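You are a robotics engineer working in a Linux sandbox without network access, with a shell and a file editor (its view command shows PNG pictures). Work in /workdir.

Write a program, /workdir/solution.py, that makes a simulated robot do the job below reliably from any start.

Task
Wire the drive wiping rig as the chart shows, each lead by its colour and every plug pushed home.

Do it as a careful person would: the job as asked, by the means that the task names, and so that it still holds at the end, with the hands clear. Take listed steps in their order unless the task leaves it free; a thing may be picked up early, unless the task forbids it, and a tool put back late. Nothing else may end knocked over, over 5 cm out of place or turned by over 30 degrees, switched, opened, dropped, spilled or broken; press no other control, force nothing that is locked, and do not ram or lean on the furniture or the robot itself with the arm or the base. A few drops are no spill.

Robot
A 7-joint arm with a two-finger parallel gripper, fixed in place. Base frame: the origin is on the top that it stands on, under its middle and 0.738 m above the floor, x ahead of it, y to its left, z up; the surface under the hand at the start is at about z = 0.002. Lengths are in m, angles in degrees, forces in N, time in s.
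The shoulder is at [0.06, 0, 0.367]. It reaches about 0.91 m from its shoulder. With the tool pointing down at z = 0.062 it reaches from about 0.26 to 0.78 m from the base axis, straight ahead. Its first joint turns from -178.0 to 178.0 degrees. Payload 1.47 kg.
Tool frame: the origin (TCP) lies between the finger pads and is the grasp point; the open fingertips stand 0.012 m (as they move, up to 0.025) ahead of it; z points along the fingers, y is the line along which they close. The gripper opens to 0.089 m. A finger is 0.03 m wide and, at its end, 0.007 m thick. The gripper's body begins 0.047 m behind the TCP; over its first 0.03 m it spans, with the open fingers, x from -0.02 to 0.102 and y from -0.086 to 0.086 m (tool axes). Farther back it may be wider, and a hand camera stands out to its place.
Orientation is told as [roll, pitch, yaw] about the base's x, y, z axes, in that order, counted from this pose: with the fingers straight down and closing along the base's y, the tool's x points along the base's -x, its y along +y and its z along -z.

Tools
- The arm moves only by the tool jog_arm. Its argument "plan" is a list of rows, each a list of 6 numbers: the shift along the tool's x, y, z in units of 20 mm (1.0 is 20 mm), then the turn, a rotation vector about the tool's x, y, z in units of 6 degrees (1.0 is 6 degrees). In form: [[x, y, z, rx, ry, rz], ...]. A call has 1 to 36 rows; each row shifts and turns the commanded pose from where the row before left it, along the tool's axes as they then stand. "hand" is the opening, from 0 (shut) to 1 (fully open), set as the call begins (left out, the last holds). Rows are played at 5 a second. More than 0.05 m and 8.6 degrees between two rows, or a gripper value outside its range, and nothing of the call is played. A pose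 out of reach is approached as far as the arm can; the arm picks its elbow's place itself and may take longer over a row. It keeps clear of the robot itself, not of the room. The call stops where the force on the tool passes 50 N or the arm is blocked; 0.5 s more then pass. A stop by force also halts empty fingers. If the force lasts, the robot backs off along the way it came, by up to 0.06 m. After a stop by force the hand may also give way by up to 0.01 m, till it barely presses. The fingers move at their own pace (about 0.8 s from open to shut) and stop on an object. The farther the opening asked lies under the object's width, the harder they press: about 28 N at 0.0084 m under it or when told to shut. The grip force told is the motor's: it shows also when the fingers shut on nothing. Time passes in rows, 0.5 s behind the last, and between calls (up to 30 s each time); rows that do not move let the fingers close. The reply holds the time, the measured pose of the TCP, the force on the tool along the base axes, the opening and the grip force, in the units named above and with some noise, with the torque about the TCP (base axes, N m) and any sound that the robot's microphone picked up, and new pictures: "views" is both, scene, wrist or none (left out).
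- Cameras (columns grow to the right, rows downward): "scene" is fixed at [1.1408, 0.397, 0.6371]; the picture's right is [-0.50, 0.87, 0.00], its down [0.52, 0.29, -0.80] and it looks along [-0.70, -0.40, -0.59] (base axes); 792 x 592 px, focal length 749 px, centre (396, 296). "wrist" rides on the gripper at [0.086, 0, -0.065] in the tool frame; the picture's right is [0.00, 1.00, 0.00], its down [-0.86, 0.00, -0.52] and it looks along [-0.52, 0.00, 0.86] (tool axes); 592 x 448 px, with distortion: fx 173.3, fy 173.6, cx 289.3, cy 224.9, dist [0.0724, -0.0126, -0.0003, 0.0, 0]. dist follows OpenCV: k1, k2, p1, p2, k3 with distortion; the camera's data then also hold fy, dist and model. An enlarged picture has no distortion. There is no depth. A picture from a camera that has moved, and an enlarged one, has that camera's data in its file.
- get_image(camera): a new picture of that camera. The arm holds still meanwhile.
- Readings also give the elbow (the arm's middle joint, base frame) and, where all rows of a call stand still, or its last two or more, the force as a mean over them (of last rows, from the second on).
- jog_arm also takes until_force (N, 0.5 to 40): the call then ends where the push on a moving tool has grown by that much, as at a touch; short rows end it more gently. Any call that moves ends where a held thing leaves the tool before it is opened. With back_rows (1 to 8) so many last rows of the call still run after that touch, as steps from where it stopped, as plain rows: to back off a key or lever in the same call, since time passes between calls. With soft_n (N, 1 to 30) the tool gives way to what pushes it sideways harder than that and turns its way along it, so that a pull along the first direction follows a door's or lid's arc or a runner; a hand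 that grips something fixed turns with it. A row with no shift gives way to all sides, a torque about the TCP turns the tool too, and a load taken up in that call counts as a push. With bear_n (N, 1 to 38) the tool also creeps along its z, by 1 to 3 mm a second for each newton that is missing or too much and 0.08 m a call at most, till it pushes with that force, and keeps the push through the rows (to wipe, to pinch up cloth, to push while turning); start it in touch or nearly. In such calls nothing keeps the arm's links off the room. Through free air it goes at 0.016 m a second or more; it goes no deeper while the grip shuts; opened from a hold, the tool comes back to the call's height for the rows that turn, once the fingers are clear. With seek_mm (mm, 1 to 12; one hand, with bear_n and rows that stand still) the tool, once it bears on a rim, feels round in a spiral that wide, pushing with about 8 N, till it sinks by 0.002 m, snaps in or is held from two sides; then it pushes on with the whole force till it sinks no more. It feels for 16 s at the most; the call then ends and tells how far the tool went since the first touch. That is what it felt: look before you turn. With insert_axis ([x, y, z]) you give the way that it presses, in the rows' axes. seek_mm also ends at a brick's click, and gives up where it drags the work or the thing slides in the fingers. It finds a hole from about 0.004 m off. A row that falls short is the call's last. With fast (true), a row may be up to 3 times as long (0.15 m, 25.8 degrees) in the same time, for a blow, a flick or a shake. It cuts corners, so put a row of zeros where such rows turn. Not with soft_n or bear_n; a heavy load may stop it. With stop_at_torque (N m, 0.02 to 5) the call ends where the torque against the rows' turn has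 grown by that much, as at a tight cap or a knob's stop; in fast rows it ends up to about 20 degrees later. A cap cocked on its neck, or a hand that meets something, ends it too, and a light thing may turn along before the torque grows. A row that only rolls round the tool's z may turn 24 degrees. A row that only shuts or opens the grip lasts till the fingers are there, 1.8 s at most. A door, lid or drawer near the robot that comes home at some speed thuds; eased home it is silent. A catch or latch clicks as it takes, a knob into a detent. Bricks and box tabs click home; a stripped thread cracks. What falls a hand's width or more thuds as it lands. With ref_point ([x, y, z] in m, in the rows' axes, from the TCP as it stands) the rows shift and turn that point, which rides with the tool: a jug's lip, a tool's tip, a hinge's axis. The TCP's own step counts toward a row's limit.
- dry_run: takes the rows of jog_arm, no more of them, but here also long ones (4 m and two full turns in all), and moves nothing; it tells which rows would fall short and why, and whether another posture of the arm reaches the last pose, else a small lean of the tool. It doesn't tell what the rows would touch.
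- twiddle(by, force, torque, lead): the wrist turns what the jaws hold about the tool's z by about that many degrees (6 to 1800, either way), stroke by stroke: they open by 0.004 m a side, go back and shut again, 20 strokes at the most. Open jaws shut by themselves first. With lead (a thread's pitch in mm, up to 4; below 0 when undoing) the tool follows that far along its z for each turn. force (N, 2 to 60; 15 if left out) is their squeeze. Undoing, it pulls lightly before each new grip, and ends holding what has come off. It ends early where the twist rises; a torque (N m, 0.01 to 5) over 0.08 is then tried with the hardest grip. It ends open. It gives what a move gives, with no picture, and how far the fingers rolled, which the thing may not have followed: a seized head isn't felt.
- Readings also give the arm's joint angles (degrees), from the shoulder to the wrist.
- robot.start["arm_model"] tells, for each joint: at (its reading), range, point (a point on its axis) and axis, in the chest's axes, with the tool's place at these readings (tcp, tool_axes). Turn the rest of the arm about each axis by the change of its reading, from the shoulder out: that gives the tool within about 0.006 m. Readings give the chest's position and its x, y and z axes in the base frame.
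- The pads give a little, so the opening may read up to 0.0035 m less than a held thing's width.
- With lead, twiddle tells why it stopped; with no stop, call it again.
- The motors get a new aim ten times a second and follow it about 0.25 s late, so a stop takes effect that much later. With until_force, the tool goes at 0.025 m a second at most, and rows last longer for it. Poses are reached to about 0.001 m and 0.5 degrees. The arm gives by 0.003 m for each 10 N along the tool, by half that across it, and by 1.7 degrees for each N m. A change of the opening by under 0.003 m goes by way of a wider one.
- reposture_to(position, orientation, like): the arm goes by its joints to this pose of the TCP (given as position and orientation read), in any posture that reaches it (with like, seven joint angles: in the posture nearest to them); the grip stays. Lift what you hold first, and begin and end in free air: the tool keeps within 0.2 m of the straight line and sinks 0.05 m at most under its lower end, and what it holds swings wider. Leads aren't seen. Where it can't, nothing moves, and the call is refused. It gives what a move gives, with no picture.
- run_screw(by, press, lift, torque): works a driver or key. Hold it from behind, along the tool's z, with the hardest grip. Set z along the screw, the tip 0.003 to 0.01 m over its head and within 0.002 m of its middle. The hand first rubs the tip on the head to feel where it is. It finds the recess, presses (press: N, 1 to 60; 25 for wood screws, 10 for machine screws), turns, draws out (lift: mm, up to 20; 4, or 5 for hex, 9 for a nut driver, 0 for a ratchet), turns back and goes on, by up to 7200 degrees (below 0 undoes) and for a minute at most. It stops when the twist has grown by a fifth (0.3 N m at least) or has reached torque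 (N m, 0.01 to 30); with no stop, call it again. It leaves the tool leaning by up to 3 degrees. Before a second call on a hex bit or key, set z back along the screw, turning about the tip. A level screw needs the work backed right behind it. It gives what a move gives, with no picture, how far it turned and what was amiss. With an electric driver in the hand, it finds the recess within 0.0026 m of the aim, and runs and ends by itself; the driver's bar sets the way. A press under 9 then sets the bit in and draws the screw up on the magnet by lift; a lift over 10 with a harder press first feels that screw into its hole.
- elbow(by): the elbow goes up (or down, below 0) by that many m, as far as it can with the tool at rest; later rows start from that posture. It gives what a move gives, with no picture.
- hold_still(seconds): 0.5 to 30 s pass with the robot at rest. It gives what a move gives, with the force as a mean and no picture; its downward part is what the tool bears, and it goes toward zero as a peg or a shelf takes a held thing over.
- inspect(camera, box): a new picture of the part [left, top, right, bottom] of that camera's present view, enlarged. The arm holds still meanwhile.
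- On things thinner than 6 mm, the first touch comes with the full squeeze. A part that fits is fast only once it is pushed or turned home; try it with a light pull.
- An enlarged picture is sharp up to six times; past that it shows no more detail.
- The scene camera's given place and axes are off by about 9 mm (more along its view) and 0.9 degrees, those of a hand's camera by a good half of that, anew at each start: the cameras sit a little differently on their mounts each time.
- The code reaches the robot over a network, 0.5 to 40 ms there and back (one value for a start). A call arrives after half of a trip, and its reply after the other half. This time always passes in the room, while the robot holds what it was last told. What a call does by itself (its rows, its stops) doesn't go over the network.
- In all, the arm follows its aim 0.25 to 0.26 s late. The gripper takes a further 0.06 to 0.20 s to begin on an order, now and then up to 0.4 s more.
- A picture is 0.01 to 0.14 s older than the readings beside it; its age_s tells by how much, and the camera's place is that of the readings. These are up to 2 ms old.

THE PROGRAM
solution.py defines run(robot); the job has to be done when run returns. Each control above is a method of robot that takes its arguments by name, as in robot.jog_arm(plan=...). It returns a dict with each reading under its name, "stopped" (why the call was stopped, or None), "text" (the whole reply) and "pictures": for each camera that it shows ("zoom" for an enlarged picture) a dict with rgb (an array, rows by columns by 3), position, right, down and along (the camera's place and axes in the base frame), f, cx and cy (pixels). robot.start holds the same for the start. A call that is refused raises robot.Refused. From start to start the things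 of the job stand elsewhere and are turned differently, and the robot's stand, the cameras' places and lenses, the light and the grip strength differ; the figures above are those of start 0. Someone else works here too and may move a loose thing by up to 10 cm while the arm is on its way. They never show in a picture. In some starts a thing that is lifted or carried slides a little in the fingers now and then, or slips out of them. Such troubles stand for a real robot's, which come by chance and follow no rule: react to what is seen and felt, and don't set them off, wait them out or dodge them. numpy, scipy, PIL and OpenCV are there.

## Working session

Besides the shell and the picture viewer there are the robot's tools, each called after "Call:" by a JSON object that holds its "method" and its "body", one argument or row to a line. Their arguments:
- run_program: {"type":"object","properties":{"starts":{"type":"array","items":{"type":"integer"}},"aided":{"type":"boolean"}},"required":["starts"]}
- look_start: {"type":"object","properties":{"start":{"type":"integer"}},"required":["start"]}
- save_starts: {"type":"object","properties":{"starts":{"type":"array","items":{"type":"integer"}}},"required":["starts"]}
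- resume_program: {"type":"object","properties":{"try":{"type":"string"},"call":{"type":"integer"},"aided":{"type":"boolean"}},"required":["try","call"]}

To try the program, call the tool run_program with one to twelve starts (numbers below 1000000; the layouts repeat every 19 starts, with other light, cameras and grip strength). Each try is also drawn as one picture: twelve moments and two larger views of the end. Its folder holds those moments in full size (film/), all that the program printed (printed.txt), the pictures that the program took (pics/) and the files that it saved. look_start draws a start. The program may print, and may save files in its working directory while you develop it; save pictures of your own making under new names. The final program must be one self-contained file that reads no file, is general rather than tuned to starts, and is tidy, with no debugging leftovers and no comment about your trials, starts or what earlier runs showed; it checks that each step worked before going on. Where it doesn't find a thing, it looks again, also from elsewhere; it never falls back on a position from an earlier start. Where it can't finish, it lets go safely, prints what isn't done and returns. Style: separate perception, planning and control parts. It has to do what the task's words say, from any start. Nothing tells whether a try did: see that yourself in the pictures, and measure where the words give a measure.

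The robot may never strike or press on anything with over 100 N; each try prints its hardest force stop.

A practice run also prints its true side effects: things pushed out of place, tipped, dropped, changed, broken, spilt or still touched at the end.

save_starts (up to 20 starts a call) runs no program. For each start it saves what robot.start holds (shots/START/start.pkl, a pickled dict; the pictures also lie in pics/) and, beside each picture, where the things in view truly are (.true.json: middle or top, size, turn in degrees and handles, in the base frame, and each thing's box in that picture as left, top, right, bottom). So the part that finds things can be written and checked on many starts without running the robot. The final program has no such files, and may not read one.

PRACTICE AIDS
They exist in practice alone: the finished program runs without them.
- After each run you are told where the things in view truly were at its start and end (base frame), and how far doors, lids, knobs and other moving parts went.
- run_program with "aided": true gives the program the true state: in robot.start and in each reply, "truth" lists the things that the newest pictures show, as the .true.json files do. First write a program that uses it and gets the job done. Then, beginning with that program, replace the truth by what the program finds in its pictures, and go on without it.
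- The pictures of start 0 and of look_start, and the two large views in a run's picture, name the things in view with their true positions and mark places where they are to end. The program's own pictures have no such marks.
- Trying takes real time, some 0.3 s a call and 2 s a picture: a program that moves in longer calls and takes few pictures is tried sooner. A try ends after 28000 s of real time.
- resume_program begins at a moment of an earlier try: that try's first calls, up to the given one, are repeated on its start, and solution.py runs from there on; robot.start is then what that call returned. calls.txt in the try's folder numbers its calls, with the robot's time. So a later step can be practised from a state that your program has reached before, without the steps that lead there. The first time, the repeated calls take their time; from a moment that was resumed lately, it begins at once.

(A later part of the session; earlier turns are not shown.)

View /workdir/v/m0.jpg

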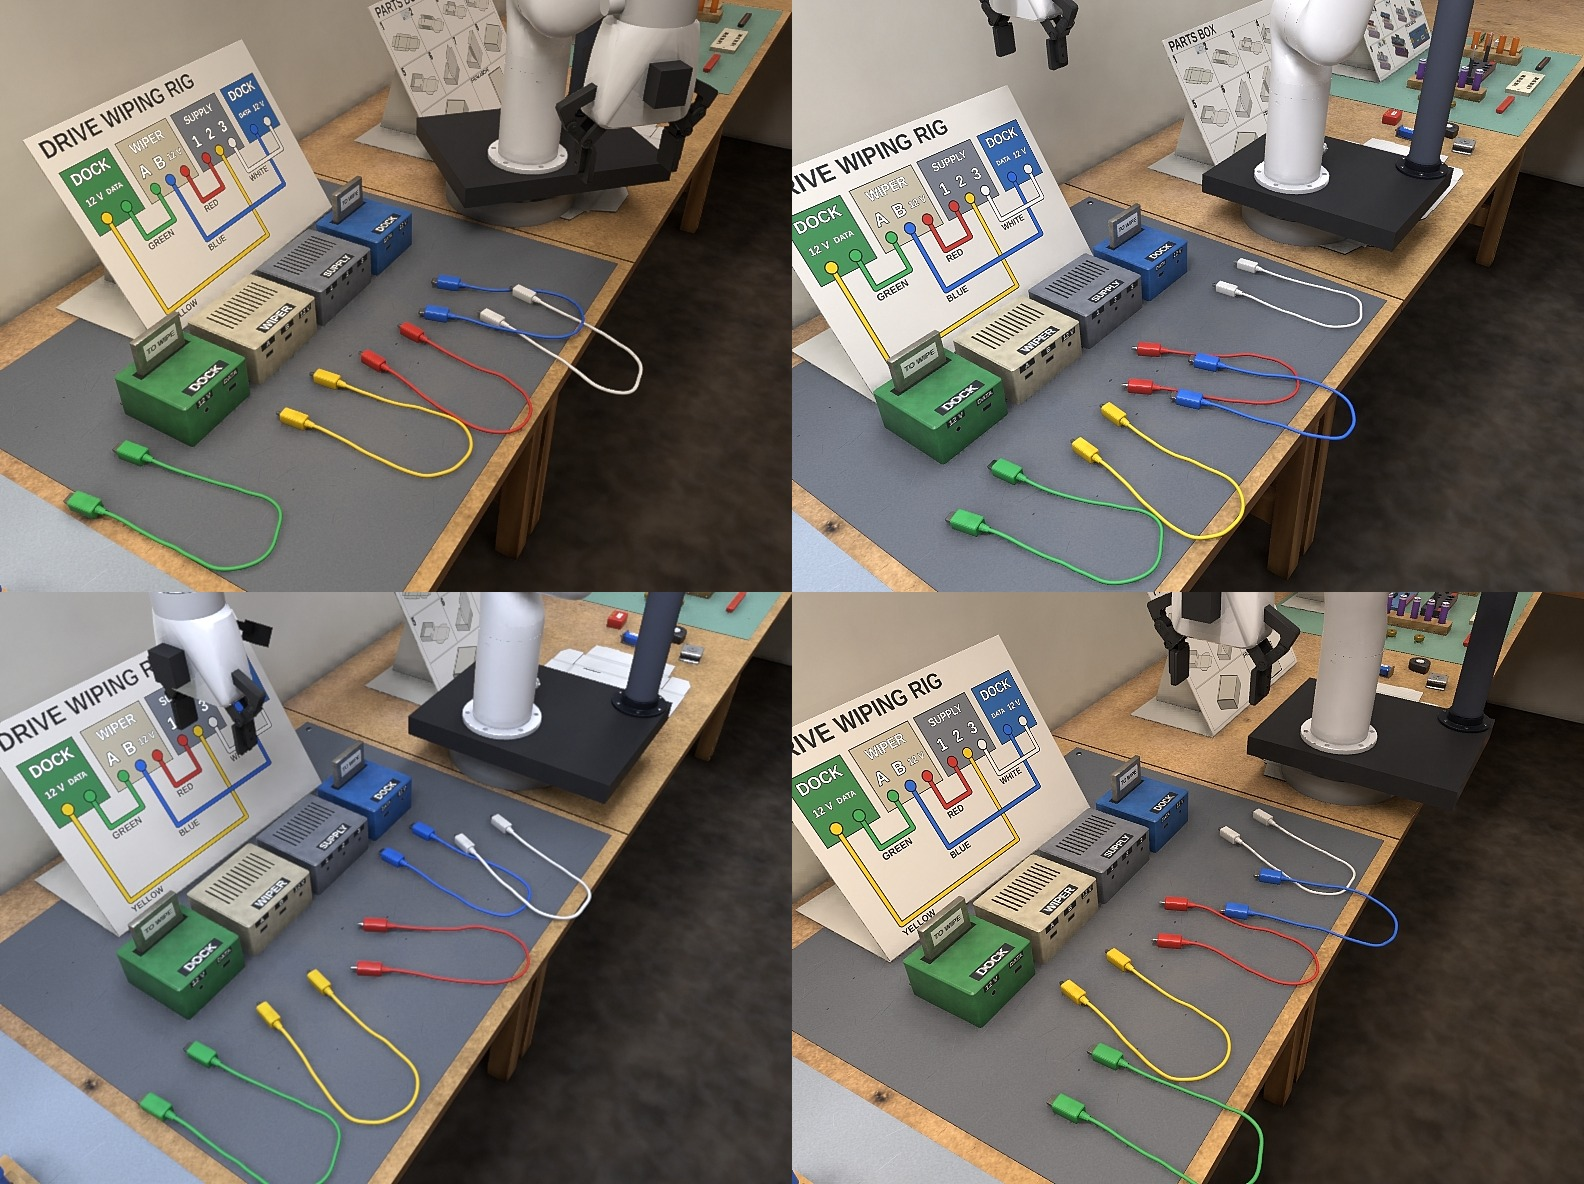

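View /workdir/v/m1.jpg

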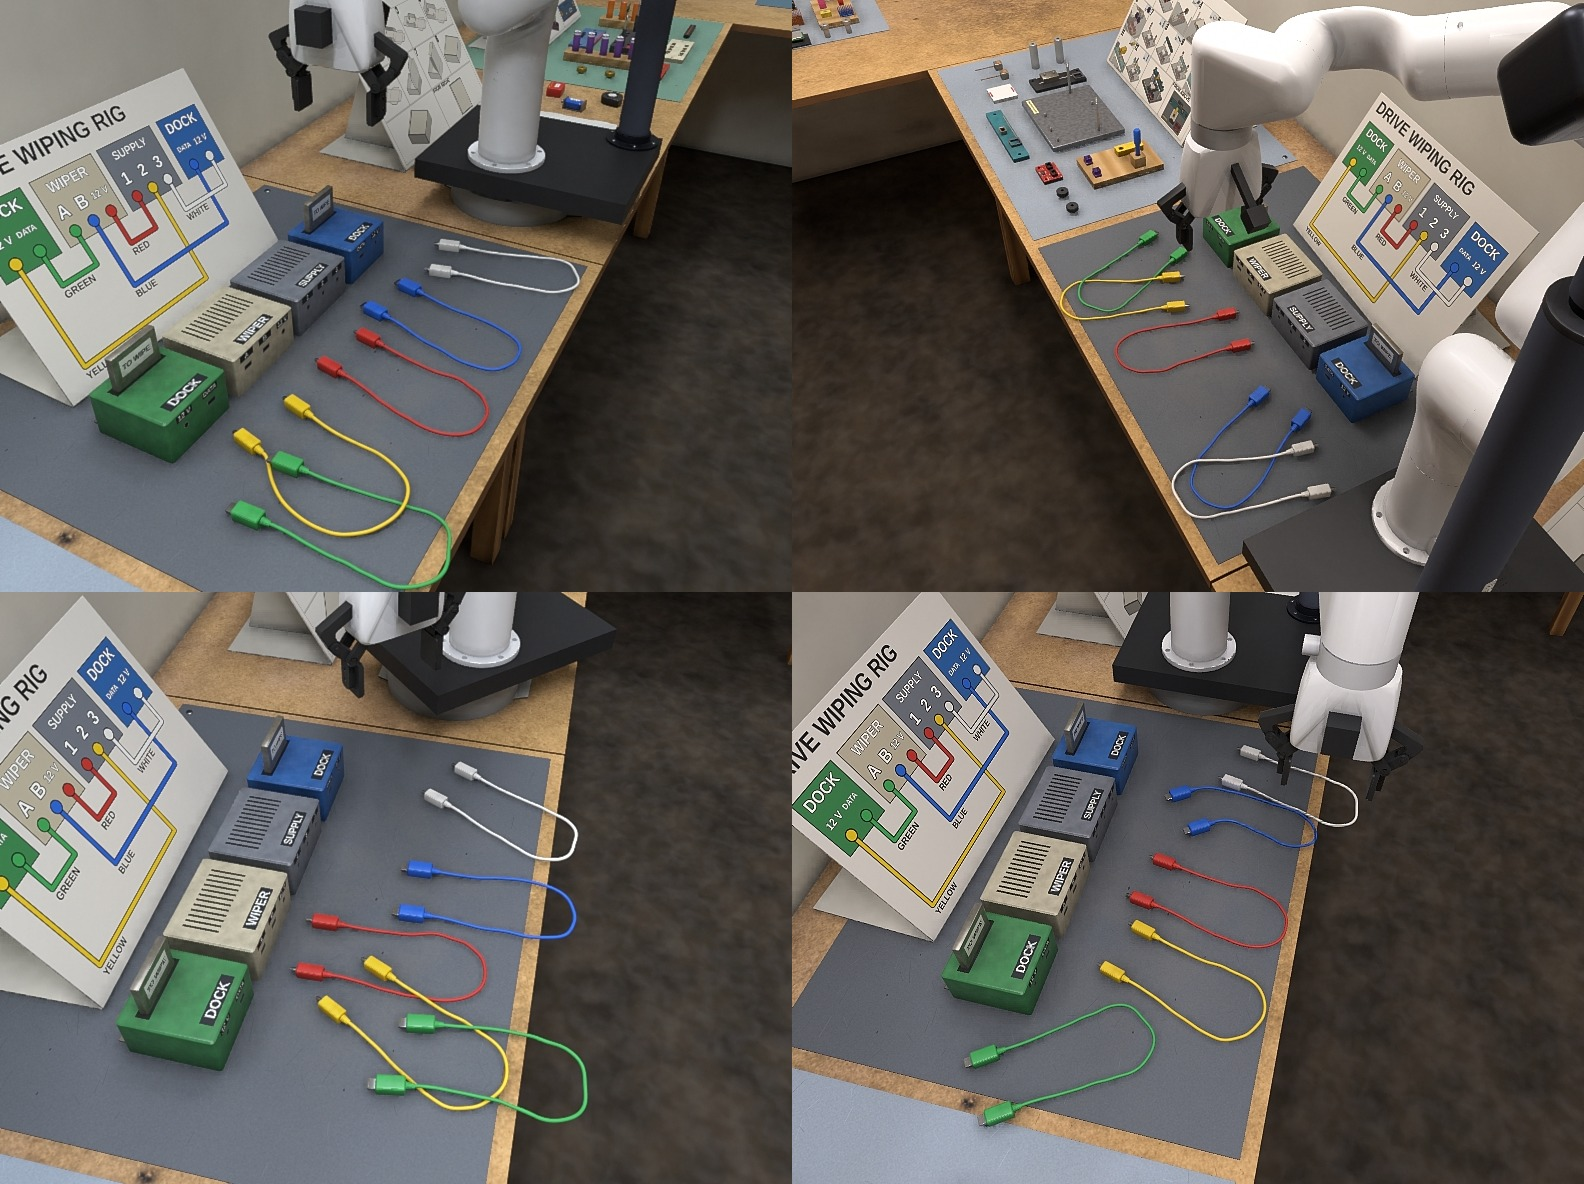

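View /workdir/v/m2.jpg

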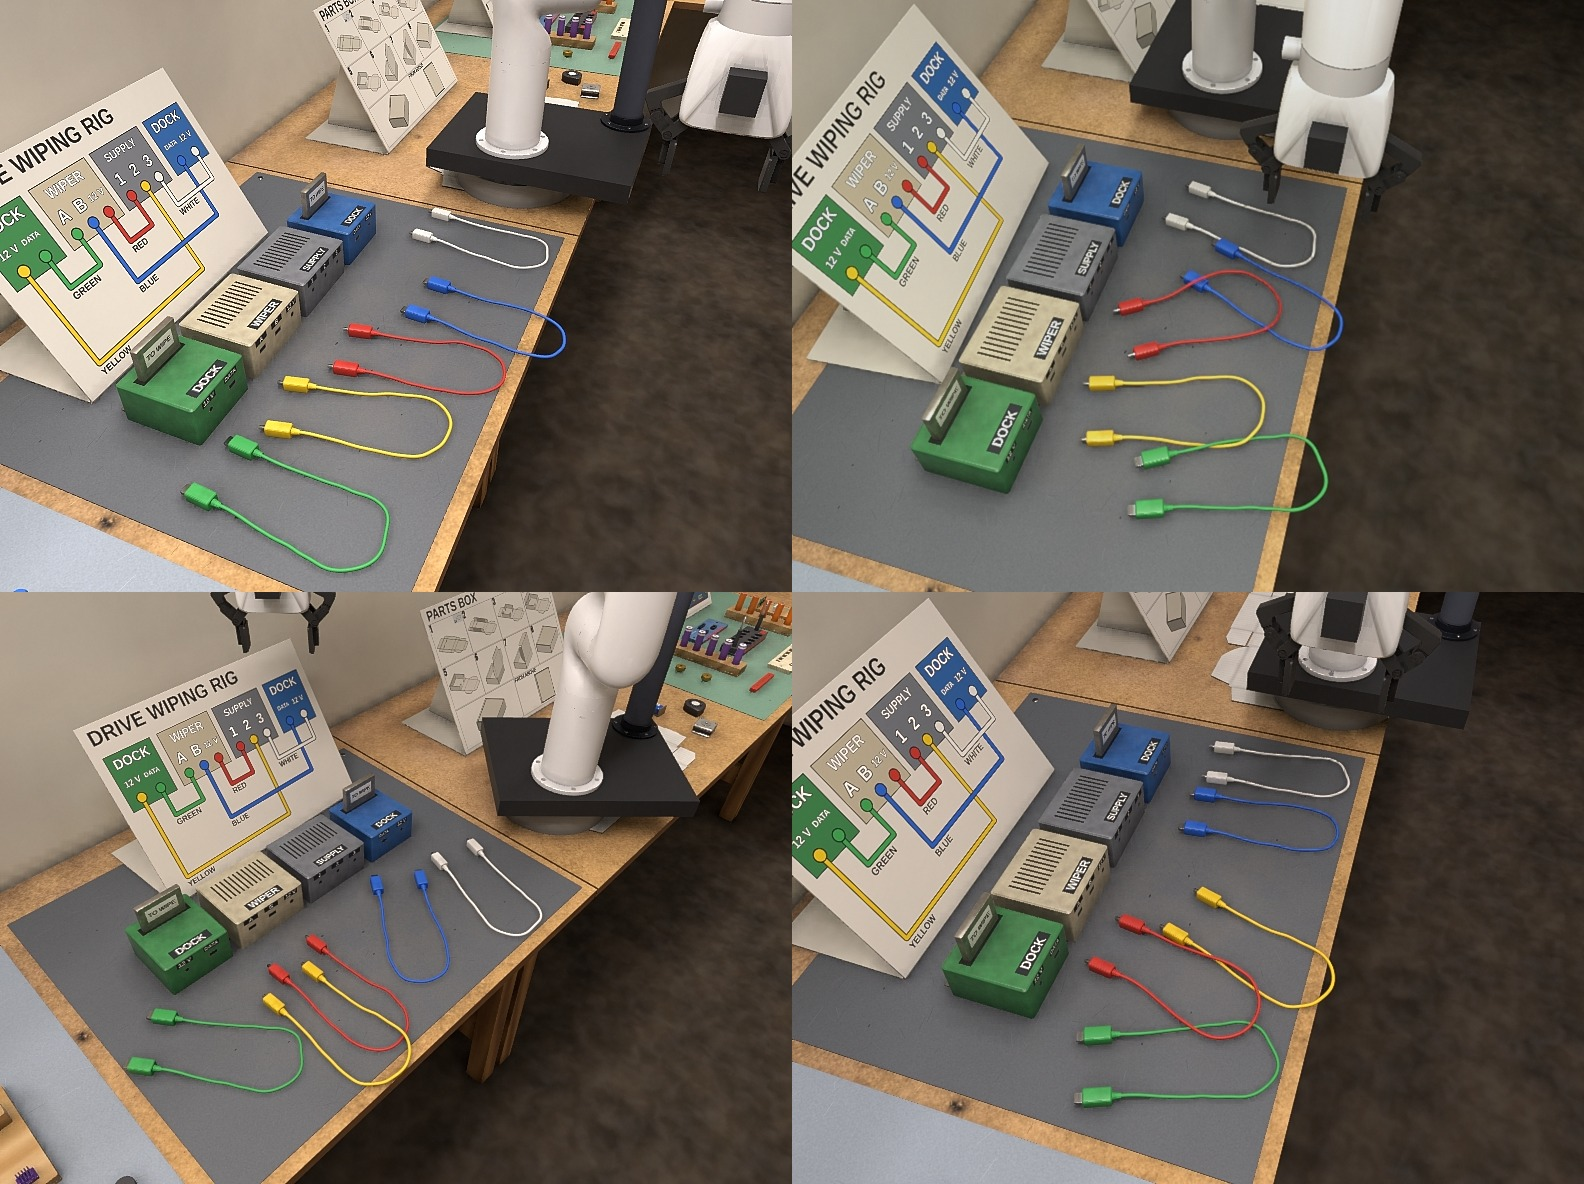

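View /workdir/v/m3.jpg

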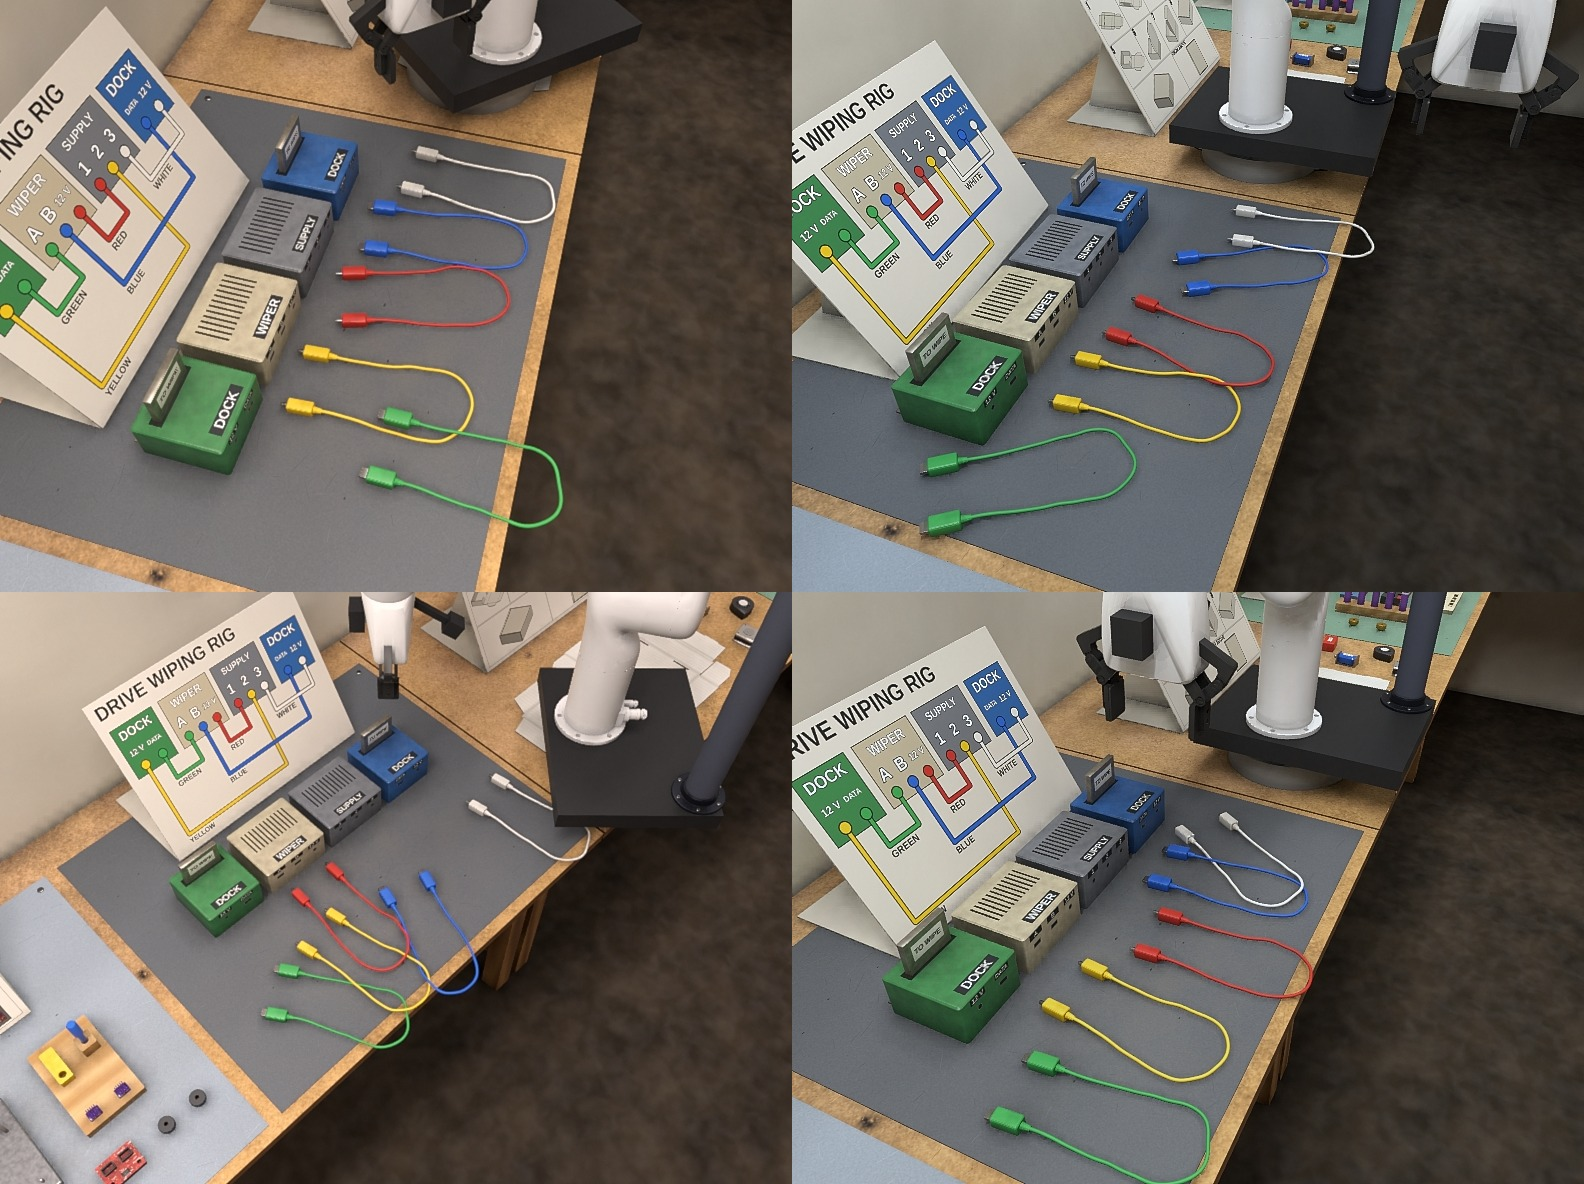

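View /workdir/v/m4.jpg

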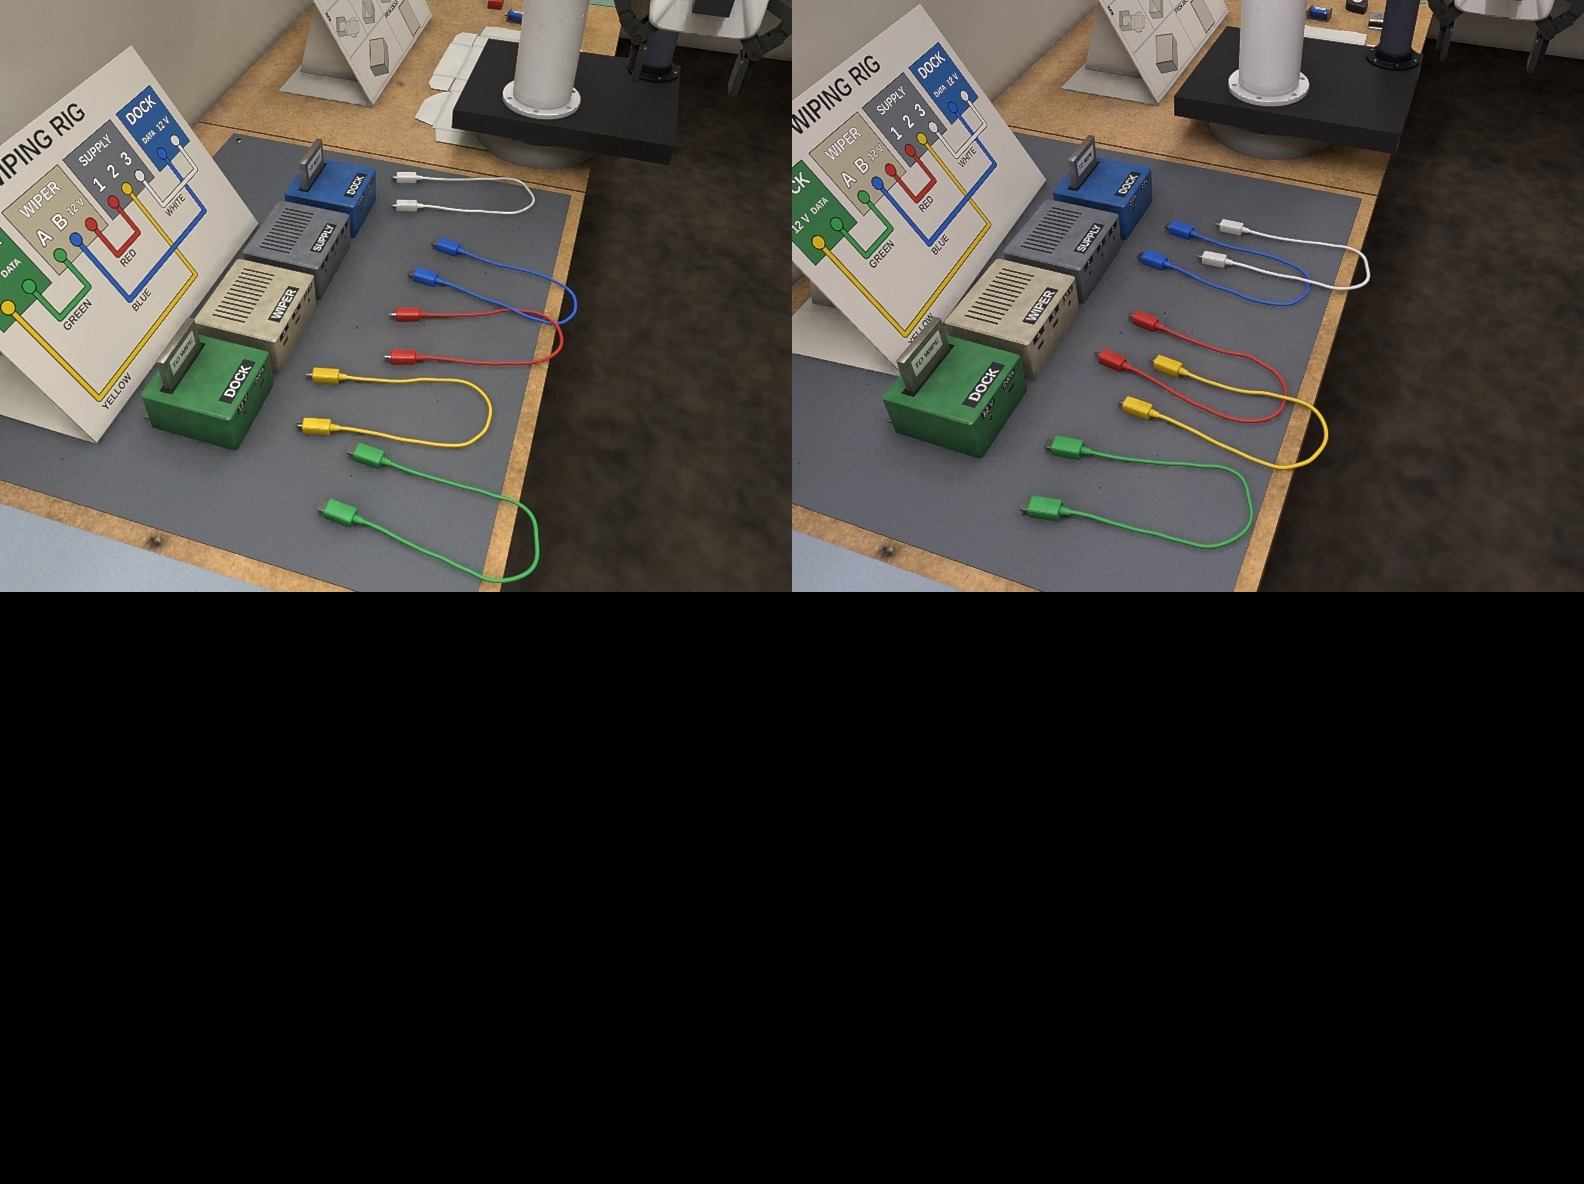

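```bash
cd /workdir && python3 -c "
import json,pickle
import numpy as np
for k in range(19):
    s=pickle.load(open(f'shots/{k}/start.pkl','rb'))
    T={}
    for c in ('scene','wrist'):
        for t in json.load(open(f'shots/{k}/pics/000_{c}.true.json'))['things']:
            T[(t['name'],tuple(t['centre']))]=t
    sc=s['pictures']['scene'];w=s['pictures']['wrist']
    print(k,s['position'],s['orientation'],s['joint angles'],'cam',sc['position'],sc['f'],sc['rgb'].shape,'w',w['f'],w['cx'],w['cy'],w['dist'][:2], s['chest position'])
    print('   ',' | '.join(f\"{n.split()[0][:3]} {c[0]:.2f},{c[1]:.2f},{c[2]:.3f} y{t['yaw']:.0f}\" + ('' if t['tilt'] in (0,90) else f\" t{t['tilt']}\") for (n,c),t in T.items() if 'yaw' in t))
print(set(n for n,c in T))
"
```

```text
0 [0.4415, -0.145, 0.3416] [0.0, 0.0, 0.0] [-59.0, -15.1, 35.1, 127.3, 9.5, 65.5, 151.2] cam [1.1408 0.397  0.6371] 748.9 (592, 792, 3) w 173.3 289.3 224.9 [ 0.0724 -0.0126] [-0.0001, 0.0, 0.3671]
    gre 0.80,0.04,0.010 y-148 | gre 0.73,0.00,0.010 y-148 | yel 0.71,-0.06,0.010 y152 | yel 0.65,-0.02,0.010 y152 | red 0.56,-0.02,0.010 y162 | red 0.49,0.00,0.010 y162 | blu 0.41,0.01,0.010 y-156 | blu 0.34,-0.02,0.010 y-156 | whi 0.29,0.02,0.010 y157 | whi 0.22,0.05,0.010 y157 | wir 0.51,-0.37,0.135 y-179
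1 [0.4581, -0.0679, 0.29] [0.0, 0.0, 0.1] [-98.2, -53.7, 72.0, 129.9, 51.3, 79.2, 129.7] cam [ 1.135  -0.4813  0.6717] 782.5 (592, 792, 3) w 173.3 289.3 224.9 [ 0.0724 -0.0126] [0.0, -0.0, 0.3671]
    gre 0.53,-0.67,0.009 y142 t89 | gre 0.46,-0.63,0.010 y142 | yel 0.46,-0.45,0.010 y140 | yel 0.40,-0.40,0.010 y140 | red 0.38,-0.33,0.010 y125 | red 0.33,-0.27,0.010 y125 | blu 0.30,-0.23,0.010 y150 | blu 0.24,-0.19,0.010 y150 | whi 0.33,-0.16,0.010 y124 | whi 0.29,-0.09,0.010 y124
2 [0.3951, -0.2406, 0.3525] [0.0, 0.0, 0.0] [-41.7, -11.8, 5.6, 125.2, 1.2, 66.6, 143.3] cam [1.1031 0.4923 0.656 ] 731.1 (592, 792, 3) w 173.3 289.3 224.9 [ 0.0724 -0.0126] [-0.0001, -0.0001, 0.3671]
    gre 0.82,0.02,0.010 y-166 | gre 0.74,0.00,0.010 y-173 | yel 0.67,0.06,0.010 y173 | yel 0.60,0.04,0.010 y172 | red 0.55,0.04,0.010 y-152 | red 0.48,0.01,0.010 y-152 | blu 0.53,0.11,0.010 y-163 | blu 0.46,0.09,0.010 y-164 | whi 0.29,0.01,0.010 y-174 | whi 0.22,0.01,0.010 y-174 | wir 0.55,-0.30,0.135 y-180
3 [0.5082, -0.1643, 0.2635] [0.0, 0.0, 0.0] [-3.1, 5.8, -17.5, 121.3, 2.2, 53.1, 158.2] cam [1.0193 0.4508 0.7371] 734.4 (592, 792, 3) w 173.3 289.3 224.9 [ 0.0724 -0.0126] [0.0, -0.0001, 0.367]
    gre 0.83,-0.01,0.010 y-176 | gre 0.76,-0.02,0.010 y-176 | yel 0.67,0.01,0.010 y165 | yel 0.59,0.03,0.010 y165 | red 0.55,0.07,0.010 y-151 | red 0.48,0.04,0.010 y-151 | blu 0.35,-0.02,0.010 y176 | blu 0.28,-0.02,0.010 y174 | whi 0.27,0.05,0.010 y156 | whi 0.19,0.08,0.010 y160 | wir 0.47,-0.33,0.135 y178
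4 [0.4623, -0.0274, 0.3447] [0.0, 0.0, 0.1] [82.6, 62.0, -115.4, 123.1, 53.0, 93.5, 131.8] cam [1.1452 0.3137 0.6757] 728.4 (592, 792, 3) w 173.3 289.3 224.9 [ 0.0724 -0.0126] [-0.0, -0.0, 0.3672]
    gre 0.82,-0.01,0.010 y-179 | gre 0.74,-0.01,0.010 y-179 | yel 0.68,-0.10,0.010 y167 | yel 0.60,-0.09,0.010 y167 | red 0.55,-0.05,0.010 y-157 | red 0.48,-0.08,0.010 y-157 | blu 0.45,0.00,0.010 y-162 | blu 0.35,0.01,0.010 y-164 | whi 0.29,-0.09,0.010 y161 | whi 0.21,-0.06,0.010 y161
5 [0.4564, -0.0778, 0.3116] [0.0, 0.0, 0.1] [-99.6, -53.9, 69.3, 127.7, 49.7, 82.3, 128.7] cam [1.1705 0.3524 0.6222] 771.0 (592, 792, 3) w 173.3 289.3 224.9 [ 0.0724 -0.0126] [-0.0, 0.0001, 0.3668]
    gre 0.80,0.00,0.010 y-178 | gre 0.72,-0.00,0.010 y-178 | yel 0.71,-0.06,0.010 y166 | yel 0.64,-0.04,0.010 y166 | red 0.56,-0.05,0.010 y169 | red 0.49,-0.03,0.010 y169 | blu 0.43,-0.05,0.010 y167 | blu 0.35,-0.04,0.010 y167 | whi 0.30,-0.01,0.010 y-167 | whi 0.22,-0.03,0.010 y-167 | wir 0.55,-0.37,0.135 y178
6 [0.4538, 0.0897, 0.3228] [0.0, 0.0, 0.0] [91.4, -37.6, -66.5, 128.2, -35.9, 72.6, -137.5] cam [-0.2766  0.5161  1.0276] 813.3 (592, 792, 3) w 173.3 289.3 224.9 [ 0.0724 -0.0126] [-0.0001, -0.0001, 0.3671]
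    gre 0.81,0.03,0.010 y-161 | gre 0.74,0.00,0.010 y-157 | yel 0.69,0.04,0.010 y160 | yel 0.62,0.07,0.010 y160 | red 0.56,-0.01,0.010 y170 | red 0.49,0.01,0.010 y170 | blu 0.39,0.04,0.010 y-160 | blu 0.32,0.00,0.010 y-154 | whi 0.27,0.03,0.010 y169 | whi 0.20,0.05,0.010 y165
7 [0.2923, -0.3035, 0.2946] [0.0, 0.0, 0.0] [-58.3, -14.6, 5.4, 137.7, 1.6, 56.9, 126.1] cam [ 0.9066 -0.6806  0.7743] 781.1 (592, 792, 3) w 173.3 289.3 224.9 [ 0.0724 -0.0126] [-0.0001, 0.0, 0.3671]
    gre 0.58,-0.49,0.010 y145 | gre 0.53,-0.42,0.010 y144 t89 | yel 0.46,-0.49,0.010 y107 | yel 0.44,-0.42,0.010 y110 t89 | red 0.41,-0.49,0.010 y138 | red 0.35,-0.44,0.010 y138 | blu 0.39,-0.34,0.010 y139 | blu 0.34,-0.29,0.010 y139 | whi 0.23,-0.20,0.010 y110 | whi 0.20,-0.12,0.010 y110 | wir 0.11,-0.64,0.135 y136
8 [0.4747, 0.2445, 0.2634] [0.0, 0.0, 0.0] [7.7, 6.9, 23.5, 120.3, -3.4, 53.4, -147.0] cam [1.06   0.2167 0.8305] 696.2 (592, 792, 3) w 173.3 289.3 224.9 [ 0.0724 -0.0126] [0.0001, -0.0, 0.3671]
    gre 0.86,-0.06,0.009 y-144 t91 | gre 0.80,-0.10,0.010 y-144 | yel 0.64,0.02,0.010 y163 | yel 0.57,0.04,0.010 y163 | red 0.52,0.02,0.010 y170 | red 0.45,0.04,0.010 y170 | blu 0.37,0.07,0.010 y-143 | blu 0.31,0.03,0.010 y-143 | whi 0.26,0.10,0.010 y168 | whi 0.19,0.12,0.010 y168
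9 [0.4349, 0.3095, 0.2962] [0.0, 0.0, 0.0] [31.0, 5.0, 8.7, 116.3, -0.9, 58.8, -139.8] cam [1.1758 0.2589 0.6445] 703.5 (592, 792, 3) w 173.3 289.3 224.9 [ 0.0724 -0.0126] [0.0002, -0.0, 0.3668]
    gre 0.84,-0.12,0.010 y176 | gre 0.76,-0.12,0.010 y176 | yel 0.72,-0.09,0.010 y-166 | yel 0.65,-0.11,0.010 y-166 | red 0.60,-0.07,0.010 y-169 | red 0.53,-0.08,0.010 y-169 | blu 0.46,-0.02,0.010 y177 | blu 0.38,-0.02,0.010 y177 | whi 0.27,-0.09,0.010 y176 | whi 0.19,-0.09,0.010 y176
10 [0.49, 0.2126, 0.2836] [0.0, 0.0, 0.0] [10.1, 4.7, 16.6, 119.0, -1.6, 56.5, -152.5] cam [1.0558 0.2532 0.8168] 766.0 (592, 792, 3) w 173.3 289.3 224.9 [ 0.0724 -0.0126] [-0.0001, -0.0002, 0.3671]
    gre 0.75,0.10,0.010 y-159 | gre 0.69,0.08,0.010 y-150 t88 | yel 0.68,0.01,0.010 y-161 | yel 0.61,-0.01,0.010 y-163 | red 0.55,0.03,0.010 y-146 | red 0.49,-0.02,0.010 y-146 | blu 0.42,0.05,0.010 y159 | blu 0.35,0.08,0.010 y160 | whi 0.32,-0.00,0.010 y172 | whi 0.24,0.01,0.010 y169
11 [0.0904, -0.4829, 0.3546] [0.0, 0.0, 0.0] [-85.4, 1.8, -1.1, 110.3, 0.0, 67.9, 93.5] cam [ 1.02   -0.334   0.7746] 639.7 (592, 792, 3) w 173.3 289.3 224.9 [ 0.0724 -0.0126] [-0.0001, 0.0001, 0.3669]
    gre 0.58,-0.65,0.010 y171 | gre 0.51,-0.64,0.010 y171 | yel 0.48,-0.49,0.010 y138 | yel 0.43,-0.44,0.010 y138 | red 0.43,-0.49,0.010 y138 | red 0.38,-0.43,0.010 y138 | blu 0.25,-0.34,0.010 y100 | blu 0.23,-0.27,0.010 y100 | whi 0.19,-0.23,0.010 y119 | whi 0.15,-0.17,0.010 y119 | wir 0.07,-0.60,0.135 y138
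12 [0.499, 0.0453, 0.3376] [0.0, 0.0, 0.0] [97.1, -40.4, -74.4, 118.8, -39.8, 77.7, -142.7] cam [1.1475 0.1045 0.7508] 735.9 (592, 792, 3) w 173.3 289.3 224.9 [ 0.0724 -0.0126] [0.0, -0.0002, 0.367]
    gre 0.85,-0.11,0.010 y-158 | gre 0.78,-0.14,0.010 y-158 | yel 0.61,-0.10,0.010 y163 | yel 0.54,-0.07,0.010 y163 | red 0.69,-0.17,0.010 y172 | red 0.61,-0.16,0.010 y172 | blu 0.42,-0.13,0.010 y-174 | blu 0.34,-0.14,0.010 y-174 | whi 0.30,-0.14,0.010 y-172 | whi 0.22,-0.14,0.010 y-172
13 [0.2697, -0.2645, 0.3122] [0.0, 0.0, 0.0] [-57.8, -25.2, 5.6, 143.6, 2.7, 61.5, 126.0] cam [ 0.8653 -0.6385  0.8443] 778.8 (592, 792, 3) w 173.3 289.3 224.9 [ 0.0724 -0.0126] [0.0002, -0.0001, 0.367]
    gre 0.55,-0.48,0.010 y135 | gre 0.50,-0.43,0.010 y135 t89 | yel 0.43,-0.53,0.010 y139 | yel 0.37,-0.48,0.010 y139 | red 0.35,-0.41,0.010 y152 | red 0.28,-0.38,0.010 y152 | blu 0.26,-0.33,0.010 y142 | blu 0.20,-0.28,0.010 y142 | whi 0.19,-0.23,0.010 y133 | whi 0.14,-0.18,0.010 y133
14 [0.4256, 0.3224, 0.3072] [0.0, 0.0, 0.0] [35.0, 4.5, 6.6, 115.0, -0.6, 60.5, -138.1] cam [1.2042 0.2825 0.6588] 723.4 (592, 792, 3) w 173.3 289.3 224.9 [ 0.0724 -0.0126] [0.0001, 0.0, 0.3669]
    gre 0.88,-0.10,0.010 y-144 | gre 0.82,-0.14,0.010 y-144 | yel 0.69,-0.06,0.010 y-173 | yel 0.62,-0.06,0.010 y-176 | red 0.56,-0.05,0.010 y176 | red 0.49,-0.04,0.010 y172 | blu 0.43,0.02,0.010 y-149 | blu 0.37,-0.02,0.010 y-149 | whi 0.30,0.05,0.010 y-173 | whi 0.21,0.03,0.010 y-175
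15 [0.4182, 0.1032, 0.3148] [0.0, 0.0, 0.0] [73.9, -29.9, -51.4, 136.1, -25.3, 65.9, -142.5] cam [0.4014 1.0147 1.1759] 813.3 (592, 792, 3) w 173.3 289.3 224.9 [ 0.0724 -0.0126] [0.0, 0.0002, 0.367]
    gre 0.59,0.53,0.010 y-100 | gre 0.58,0.46,0.010 y-101 | yel 0.55,0.42,0.010 y-123 | yel 0.51,0.36,0.010 y-124 | red 0.57,0.32,0.010 y-136 | red 0.51,0.27,0.010 y-136 | blu 0.42,0.32,0.010 y-151 | blu 0.35,0.28,0.010 y-154 | whi 0.26,0.13,0.010 y-126 | whi 0.22,0.07,0.010 y-126 | wir 0.70,0.03,0.135 y-134
16 [0.5254, 0.0017, 0.3214] [0.0, 0.0, 0.0] [-83.1, 34.7, 97.0, 116.2, -36.4, 72.5, -152.2] cam [1.1538 0.3372 0.6709] 742.2 (592, 792, 3) w 173.3 289.3 224.9 [ 0.0724 -0.0126] [-0.0003, -0.0, 0.367]
    gre 0.84,-0.02,0.010 y-175 | gre 0.77,-0.02,0.010 y-175 | yel 0.69,-0.05,0.010 y174 | yel 0.62,-0.05,0.010 y174 | red 0.56,-0.00,0.010 y-176 | red 0.49,-0.01,0.010 y-176 | blu 0.43,-0.05,0.010 y-175 | blu 0.36,-0.06,0.010 y-174 t89 | whi 0.31,-0.07,0.010 y151 | whi 0.24,-0.02,0.010 y149 | wir 0.49,-0.36,0.135 y180
17 [0.4282, 0.1707, 0.355] [0.0, 0.0, 0.0] [70.9, -18.1, -41.4, 125.9, -12.8, 68.4, -144.3] cam [1.1792 0.0942 0.7039] 740.5 (592, 792, 3) w 173.3 289.3 224.9 [ 0.0724 -0.0126] [0.0, -0.0, 0.367]
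    gre 0.82,-0.08,0.010 y176 | gre 0.74,-0.07,0.010 y176 | yel 0.72,-0.14,0.010 y-167 | yel 0.65,-0.16,0.010 y-167 | red 0.59,-0.08,0.010 y-163 | red 0.52,-0.10,0.010 y-162 | blu 0.44,-0.09,0.010 y174 | blu 0.36,-0.08,0.010 y170 | whi 0.29,-0.17,0.010 y-163 | whi 0.22,-0.19,0.010 y-163
18 [0.2587, 0.301, 0.2933] [0.0, 0.0, 0.0] [50.1, -18.9, 6.1, 141.7, 2.3, 57.1, -125.4] cam [1.1743 0.2557 0.6999] 788.4 (592, 792, 3) w 173.3 289.3 224.9 [ 0.0724 -0.0126] [0.0, -0.0002, 0.3671]
    gre 0.81,-0.02,0.010 y-170 | gre 0.74,-0.04,0.010 y-173 | yel 0.66,0.01,0.010 y176 | yel 0.59,0.02,0.010 y173 | red 0.60,-0.04,0.010 y171 | red 0.53,-0.03,0.010 y171 | blu 0.41,-0.06,0.010 y171 | blu 0.34,-0.05,0.010 y171 | whi 0.39,0.01,0.010 y-177 | whi 0.31,0.01,0.010 y-180
{'yellow lead plug', 'blue data lead', 'red lead plug', 'yellow power lead', 'green lead plug', 'blue lead plug', 'white lead plug', 'green data lead', 'white power lead', 'red power lead'}
```

```bash
cd /workdir && cat > solution.py <<'EOF'
import numpy as np, pickle, time
from scipy.spatial.transform import Rotation as Rot
R0=np.diag([-1.,1,-1])
def rot_of(o): return Rot.from_euler('xyz',o,degrees=True).as_matrix()@R0
def ori_of(R): return Rot.from_matrix(R@R0.T).as_euler('xyz',degrees=True)
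def run(robot):
    log=[]
    st={'r':robot.start}
    def keep(tag,r):
        log.append((tag,r)); print('==',tag,time.time()); print(r['text']); print({k:v for k,v in r.items() if k not in('text','pictures','truth')})
        for k,v in (r.get('pictures') or {}).items(): print(k,{a:(b if a!='rgb' else b.shape) for a,b in v.items()})
        if 'position' in r: st['r']=r
        return r
    def go(p,o,**kw):
        r=st['r']; p0=np.array(r['position']); Ra=rot_of(r['orientation']); Rb=rot_of(o)
        rv=Rot.from_matrix(Ra.T@Rb).as_rotvec(); d=np.array(p)-p0
        n=int(max(1,np.ceil(np.linalg.norm(d)/0.03),np.ceil(np.degrees(np.linalg.norm(rv))/7)))
        rows=[];R=Ra
        for i in range(n):
            rows.append(list(R.T@d/n/0.02)+list(np.degrees(rv)/n/6)); R=R@Rot.from_rotvec(rv/n).as_matrix()
        return keep(f'go {p} {o}',robot.jog_arm(plan=[[float(x) for x in w] for w in rows],**kw))
    print([a for a in dir(robot) if not a.startswith('_')])
    keep('rep',robot.reposture_to(position=[0.5,0.0,0.25],orientation=[0,0,-90],like=[0,0,0,120,0,60,-90]))
    keep('img',robot.get_image(camera='wrist'))
    go([0.5,-0.08,0.10],[0,0,-90],views='both')
    keep('zoom',robot.inspect(camera='wrist',box=[148,112,444,336]))
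    go([0.55,-0.10,0.05],[0,0,-90],views='both')
    keep('zoom',robot.inspect(camera='wrist',box=[190,200,390,350]))
    keep('zoom',robot.inspect(camera='scene',box=[60,270,300,450]))
    go([0.55,-0.0,0.05],[0,0,-90],views='both',hand=0.35)
    keep('zoom',robot.inspect(camera='wrist',box=[190,200,390,350]))
    keep('zoom',robot.inspect(camera='wrist',box=[240,200,340,350]))
    keep('zoom',robot.inspect(camera='scene',box=[200,400,332,550]))
    r=robot.dry_run(plan=[[0,10,0,0,0,0],[0,3,0,0,0,0],[0,3,0,0,0,0]]); print(r)
    r=robot.dry_run(plan=[[0,-10,0,0,0,0],[0,-3,0,0,0,0],[0,-2,0,0,0,0],[0,-2,0,0,0,0]]); print(r)
    keep('hold',robot.hold_still(seconds=1))
    pickle.dump(log,open('log.pkl','wb'))
EOF
```

```text
(no output)
```

Call:
{"method": "run_program", "body": {
  "starts": [0],
  "aided": true
}}

```text
start 0: the program ran to its end; ended at 11 s after 14 calls; force stops 0; side effects: none; picture: runs/002_start0/film.png
truly, at the start (base frame, m): green data lead middle [0.698, 0.131, 0.005]; green lead plug middle [0.798, 0.043, 0.01], turned -148.0 degrees; green lead plug middle [0.733, 0.003, 0.01], turned -148.0 degrees; yellow power lead middle [0.742, 0.07, 0.012]; yellow lead plug middle [0.715, -0.057, 0.01], turned 152.0 degrees; yellow lead plug middle [0.648, -0.022, 0.01], turned 152.0 degrees; red power lead middle [0.564, 0.11, 0.005]; red lead plug middle [0.56, -0.023, 0.01], turned 162.0 degrees; red lead plug middle [0.487, 0.001, 0.01], turned 162.0 degrees; blue data lead middle [0.324, 0.115, 0.005]; blue lead plug middle [0.411, 0.014, 0.01], turned -156.0 degrees; blue lead plug middle [0.341, -0.017, 0.01], turned -156.0 degrees; white power lead middle [0.305, 0.156, 0.005]; white lead plug middle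 [0.29, 0.024, 0.01], turned 157.0 degrees; white lead plug middle [0.22, 0.054, 0.01], turned 157.0 degrees; wiring chart middle [0.513, -0.372, 0.135], turned -179.0 degrees
truly, at the end (base frame, m): green data lead middle [0.698, 0.131, 0.005]; green lead plug middle [0.798, 0.043, 0.01], turned -148.0 degrees; green lead plug middle [0.733, 0.003, 0.01], turned -148.0 degrees; yellow power lead middle [0.742, 0.07, 0.012]; yellow lead plug middle [0.715, -0.057, 0.01], turned 152.0 degrees; yellow lead plug middle [0.648, -0.022, 0.01], turned 152.0 degrees; red power lead middle [0.564, 0.11, 0.005]; red lead plug middle [0.56, -0.023, 0.01], turned 162.0 degrees; red lead plug middle [0.487, 0.001, 0.01], turned 162.0 degrees; blue data lead middle [0.324, 0.115, 0.005]; blue lead plug middle [0.411, 0.014, 0.01], turned -156.0 degrees; blue lead plug middle [0.341, -0.017, 0.01], turned -156.0 degrees; white power lead middle [0.305, 0.156, 0.005]; white lead plug middle [0.29, 0.024, 0.01], turned 157.0 degrees; white lead plug middle [0.22, 0.054, 0.01], turned 157.0 degrees; wiring chart middle [0.513, -0.372, 0.135], turned -179.0 degrees
 'tilt': 90, 'foot_top_z': [0.002, 0.017]}, {'name': 'red power lead', 'centre': [0.564, 0.11, 0.005], 'corners': [[0.556, 0.184, 0.004], [0.496, 0.028, 0.01], [0.569, 0.005, 0.01], [0.612, 0.17, 0.004]], 'top_z': 0.01}, {'name': 'red lead plug', 'centre': [0.56, -0.023, 0.01], 'size': [0.015, 0.015, 0.042], 'yaw': 162.0, 'tilt': 90, 'foot_top_z': [0.002, 0.017]}, {'name': 'red lead plug', 'centre': [0.487, 0.001, 0.01], 'size': [0.015, 0.015, 0.042], 'yaw': 162.0, 'tilt': 90, 'foot_top_z': [0.002, 0.017]}, {'name': 'blue data lead', 'centre': [0.324, 0.115, 0.005], 'corners': [[0.326, 0.192, 0.004], [0.268, 0.165, 0.004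], [0.33, 0.009, 0.01], [0.399, 0.04, 0.01]], 'top_z': 0.01}, {'name': 'blue lead plug', 'centre': [0.411, 0.014, 0.01], 'size': [0.018, 0.015, 0.041], 'yaw': -156.0, 'tilt': 90, 'foot_top_z': [0.002, 0.017]}, {'name': 'blue lead plug', 'centre': [0.341, -0.017, 0.01], 'size': [0.018, 0.015, 0.041], 'yaw': -156.0, 'tilt': 90, 'foot_top_z': [0.002, 0.017]}, {'name': 'white power lead', 'centre': [0.305, 0.156, 0.005], 'corners': [[0.294, 0.229, 0.0], [0.231, 0.08, 0.01], [0.301, 0.05, 0.01], [0.36, 0.207, 0.004]], 'top_z': 0.01}, {'name': 'white lead plug', 'centre': [0.29, 0.024, 0.01], 'size': [0.015, 0.015, 0.042], 'yaw': 157.0, 'tilt': 90, 'foot_top_z': [0.002, 0.017]}, {'name': 'white lead plug', 'centre': [0.22, 0.054, 0.01], 'size': [0.015, 0.015, 0.042], 'yaw': 157.0, 'tilt': 90, 'foot_top_z': [0.002, 0.017]}, {'name': 'wiring chart', 'centre': [0.513, -0.372, 0.135], 'size': [0.42, 0.193, 0.265], 'yaw': -179.0, 'tilt': 0, 'foot_top_z': [0.002, 0.267]}], 'pictures': {}}
== hold 1797946069.716455
t: 11.5
position: [0.5494, -0.0028, 0.0483]
orientation: [0.5, -0.1, -90.2]
contact_force: [0.1, -0.3, -0.1]
mean force: [-0.14, -0.27, -0.12]
moment: [0.0, 0.02, 0.0]
finger_gap: 0.0312
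gripper_force: 0.0
joint angles: [-6.8, 34.2, 5.7, 123.1, -8.7, 22.5, -83.8]
elbow: [0.2679, -0.0179, 0.5789]
chest position: [-0.0001, 0.0, 0.3671]
chest axes: [[1.0, 0.0, 0.0], [0.0, 1.0, 0.0], [0.0, 0.0, 1.0]]
{'stopped': None, 't': 11.5, 'position': [0.5494, -0.0028, 0.0483], 'orientation': [0.5, -0.1, -90.2], 'contact_force': [0.1, -0.3, -0.1], 'mean force': [-0.14, -0.27, -0.12], 'moment': [0.0, 0.02, 0.0], 'finger_gap': 0.0312, 'gripper_force': 0.0, 'joint angles': [-6.8, 34.2, 5.7, 123.1, -8.7, 22.5, -83.8], 'elbow': [0.2679, -0.0179, 0.5789], 'chest position': [-0.0001, 0.0, 0.3671], 'chest axes': [[1.0, 0.0, 0.0], [0.0, 1.0, 0.0], [0.0, 0.0, 1.0]]}
```

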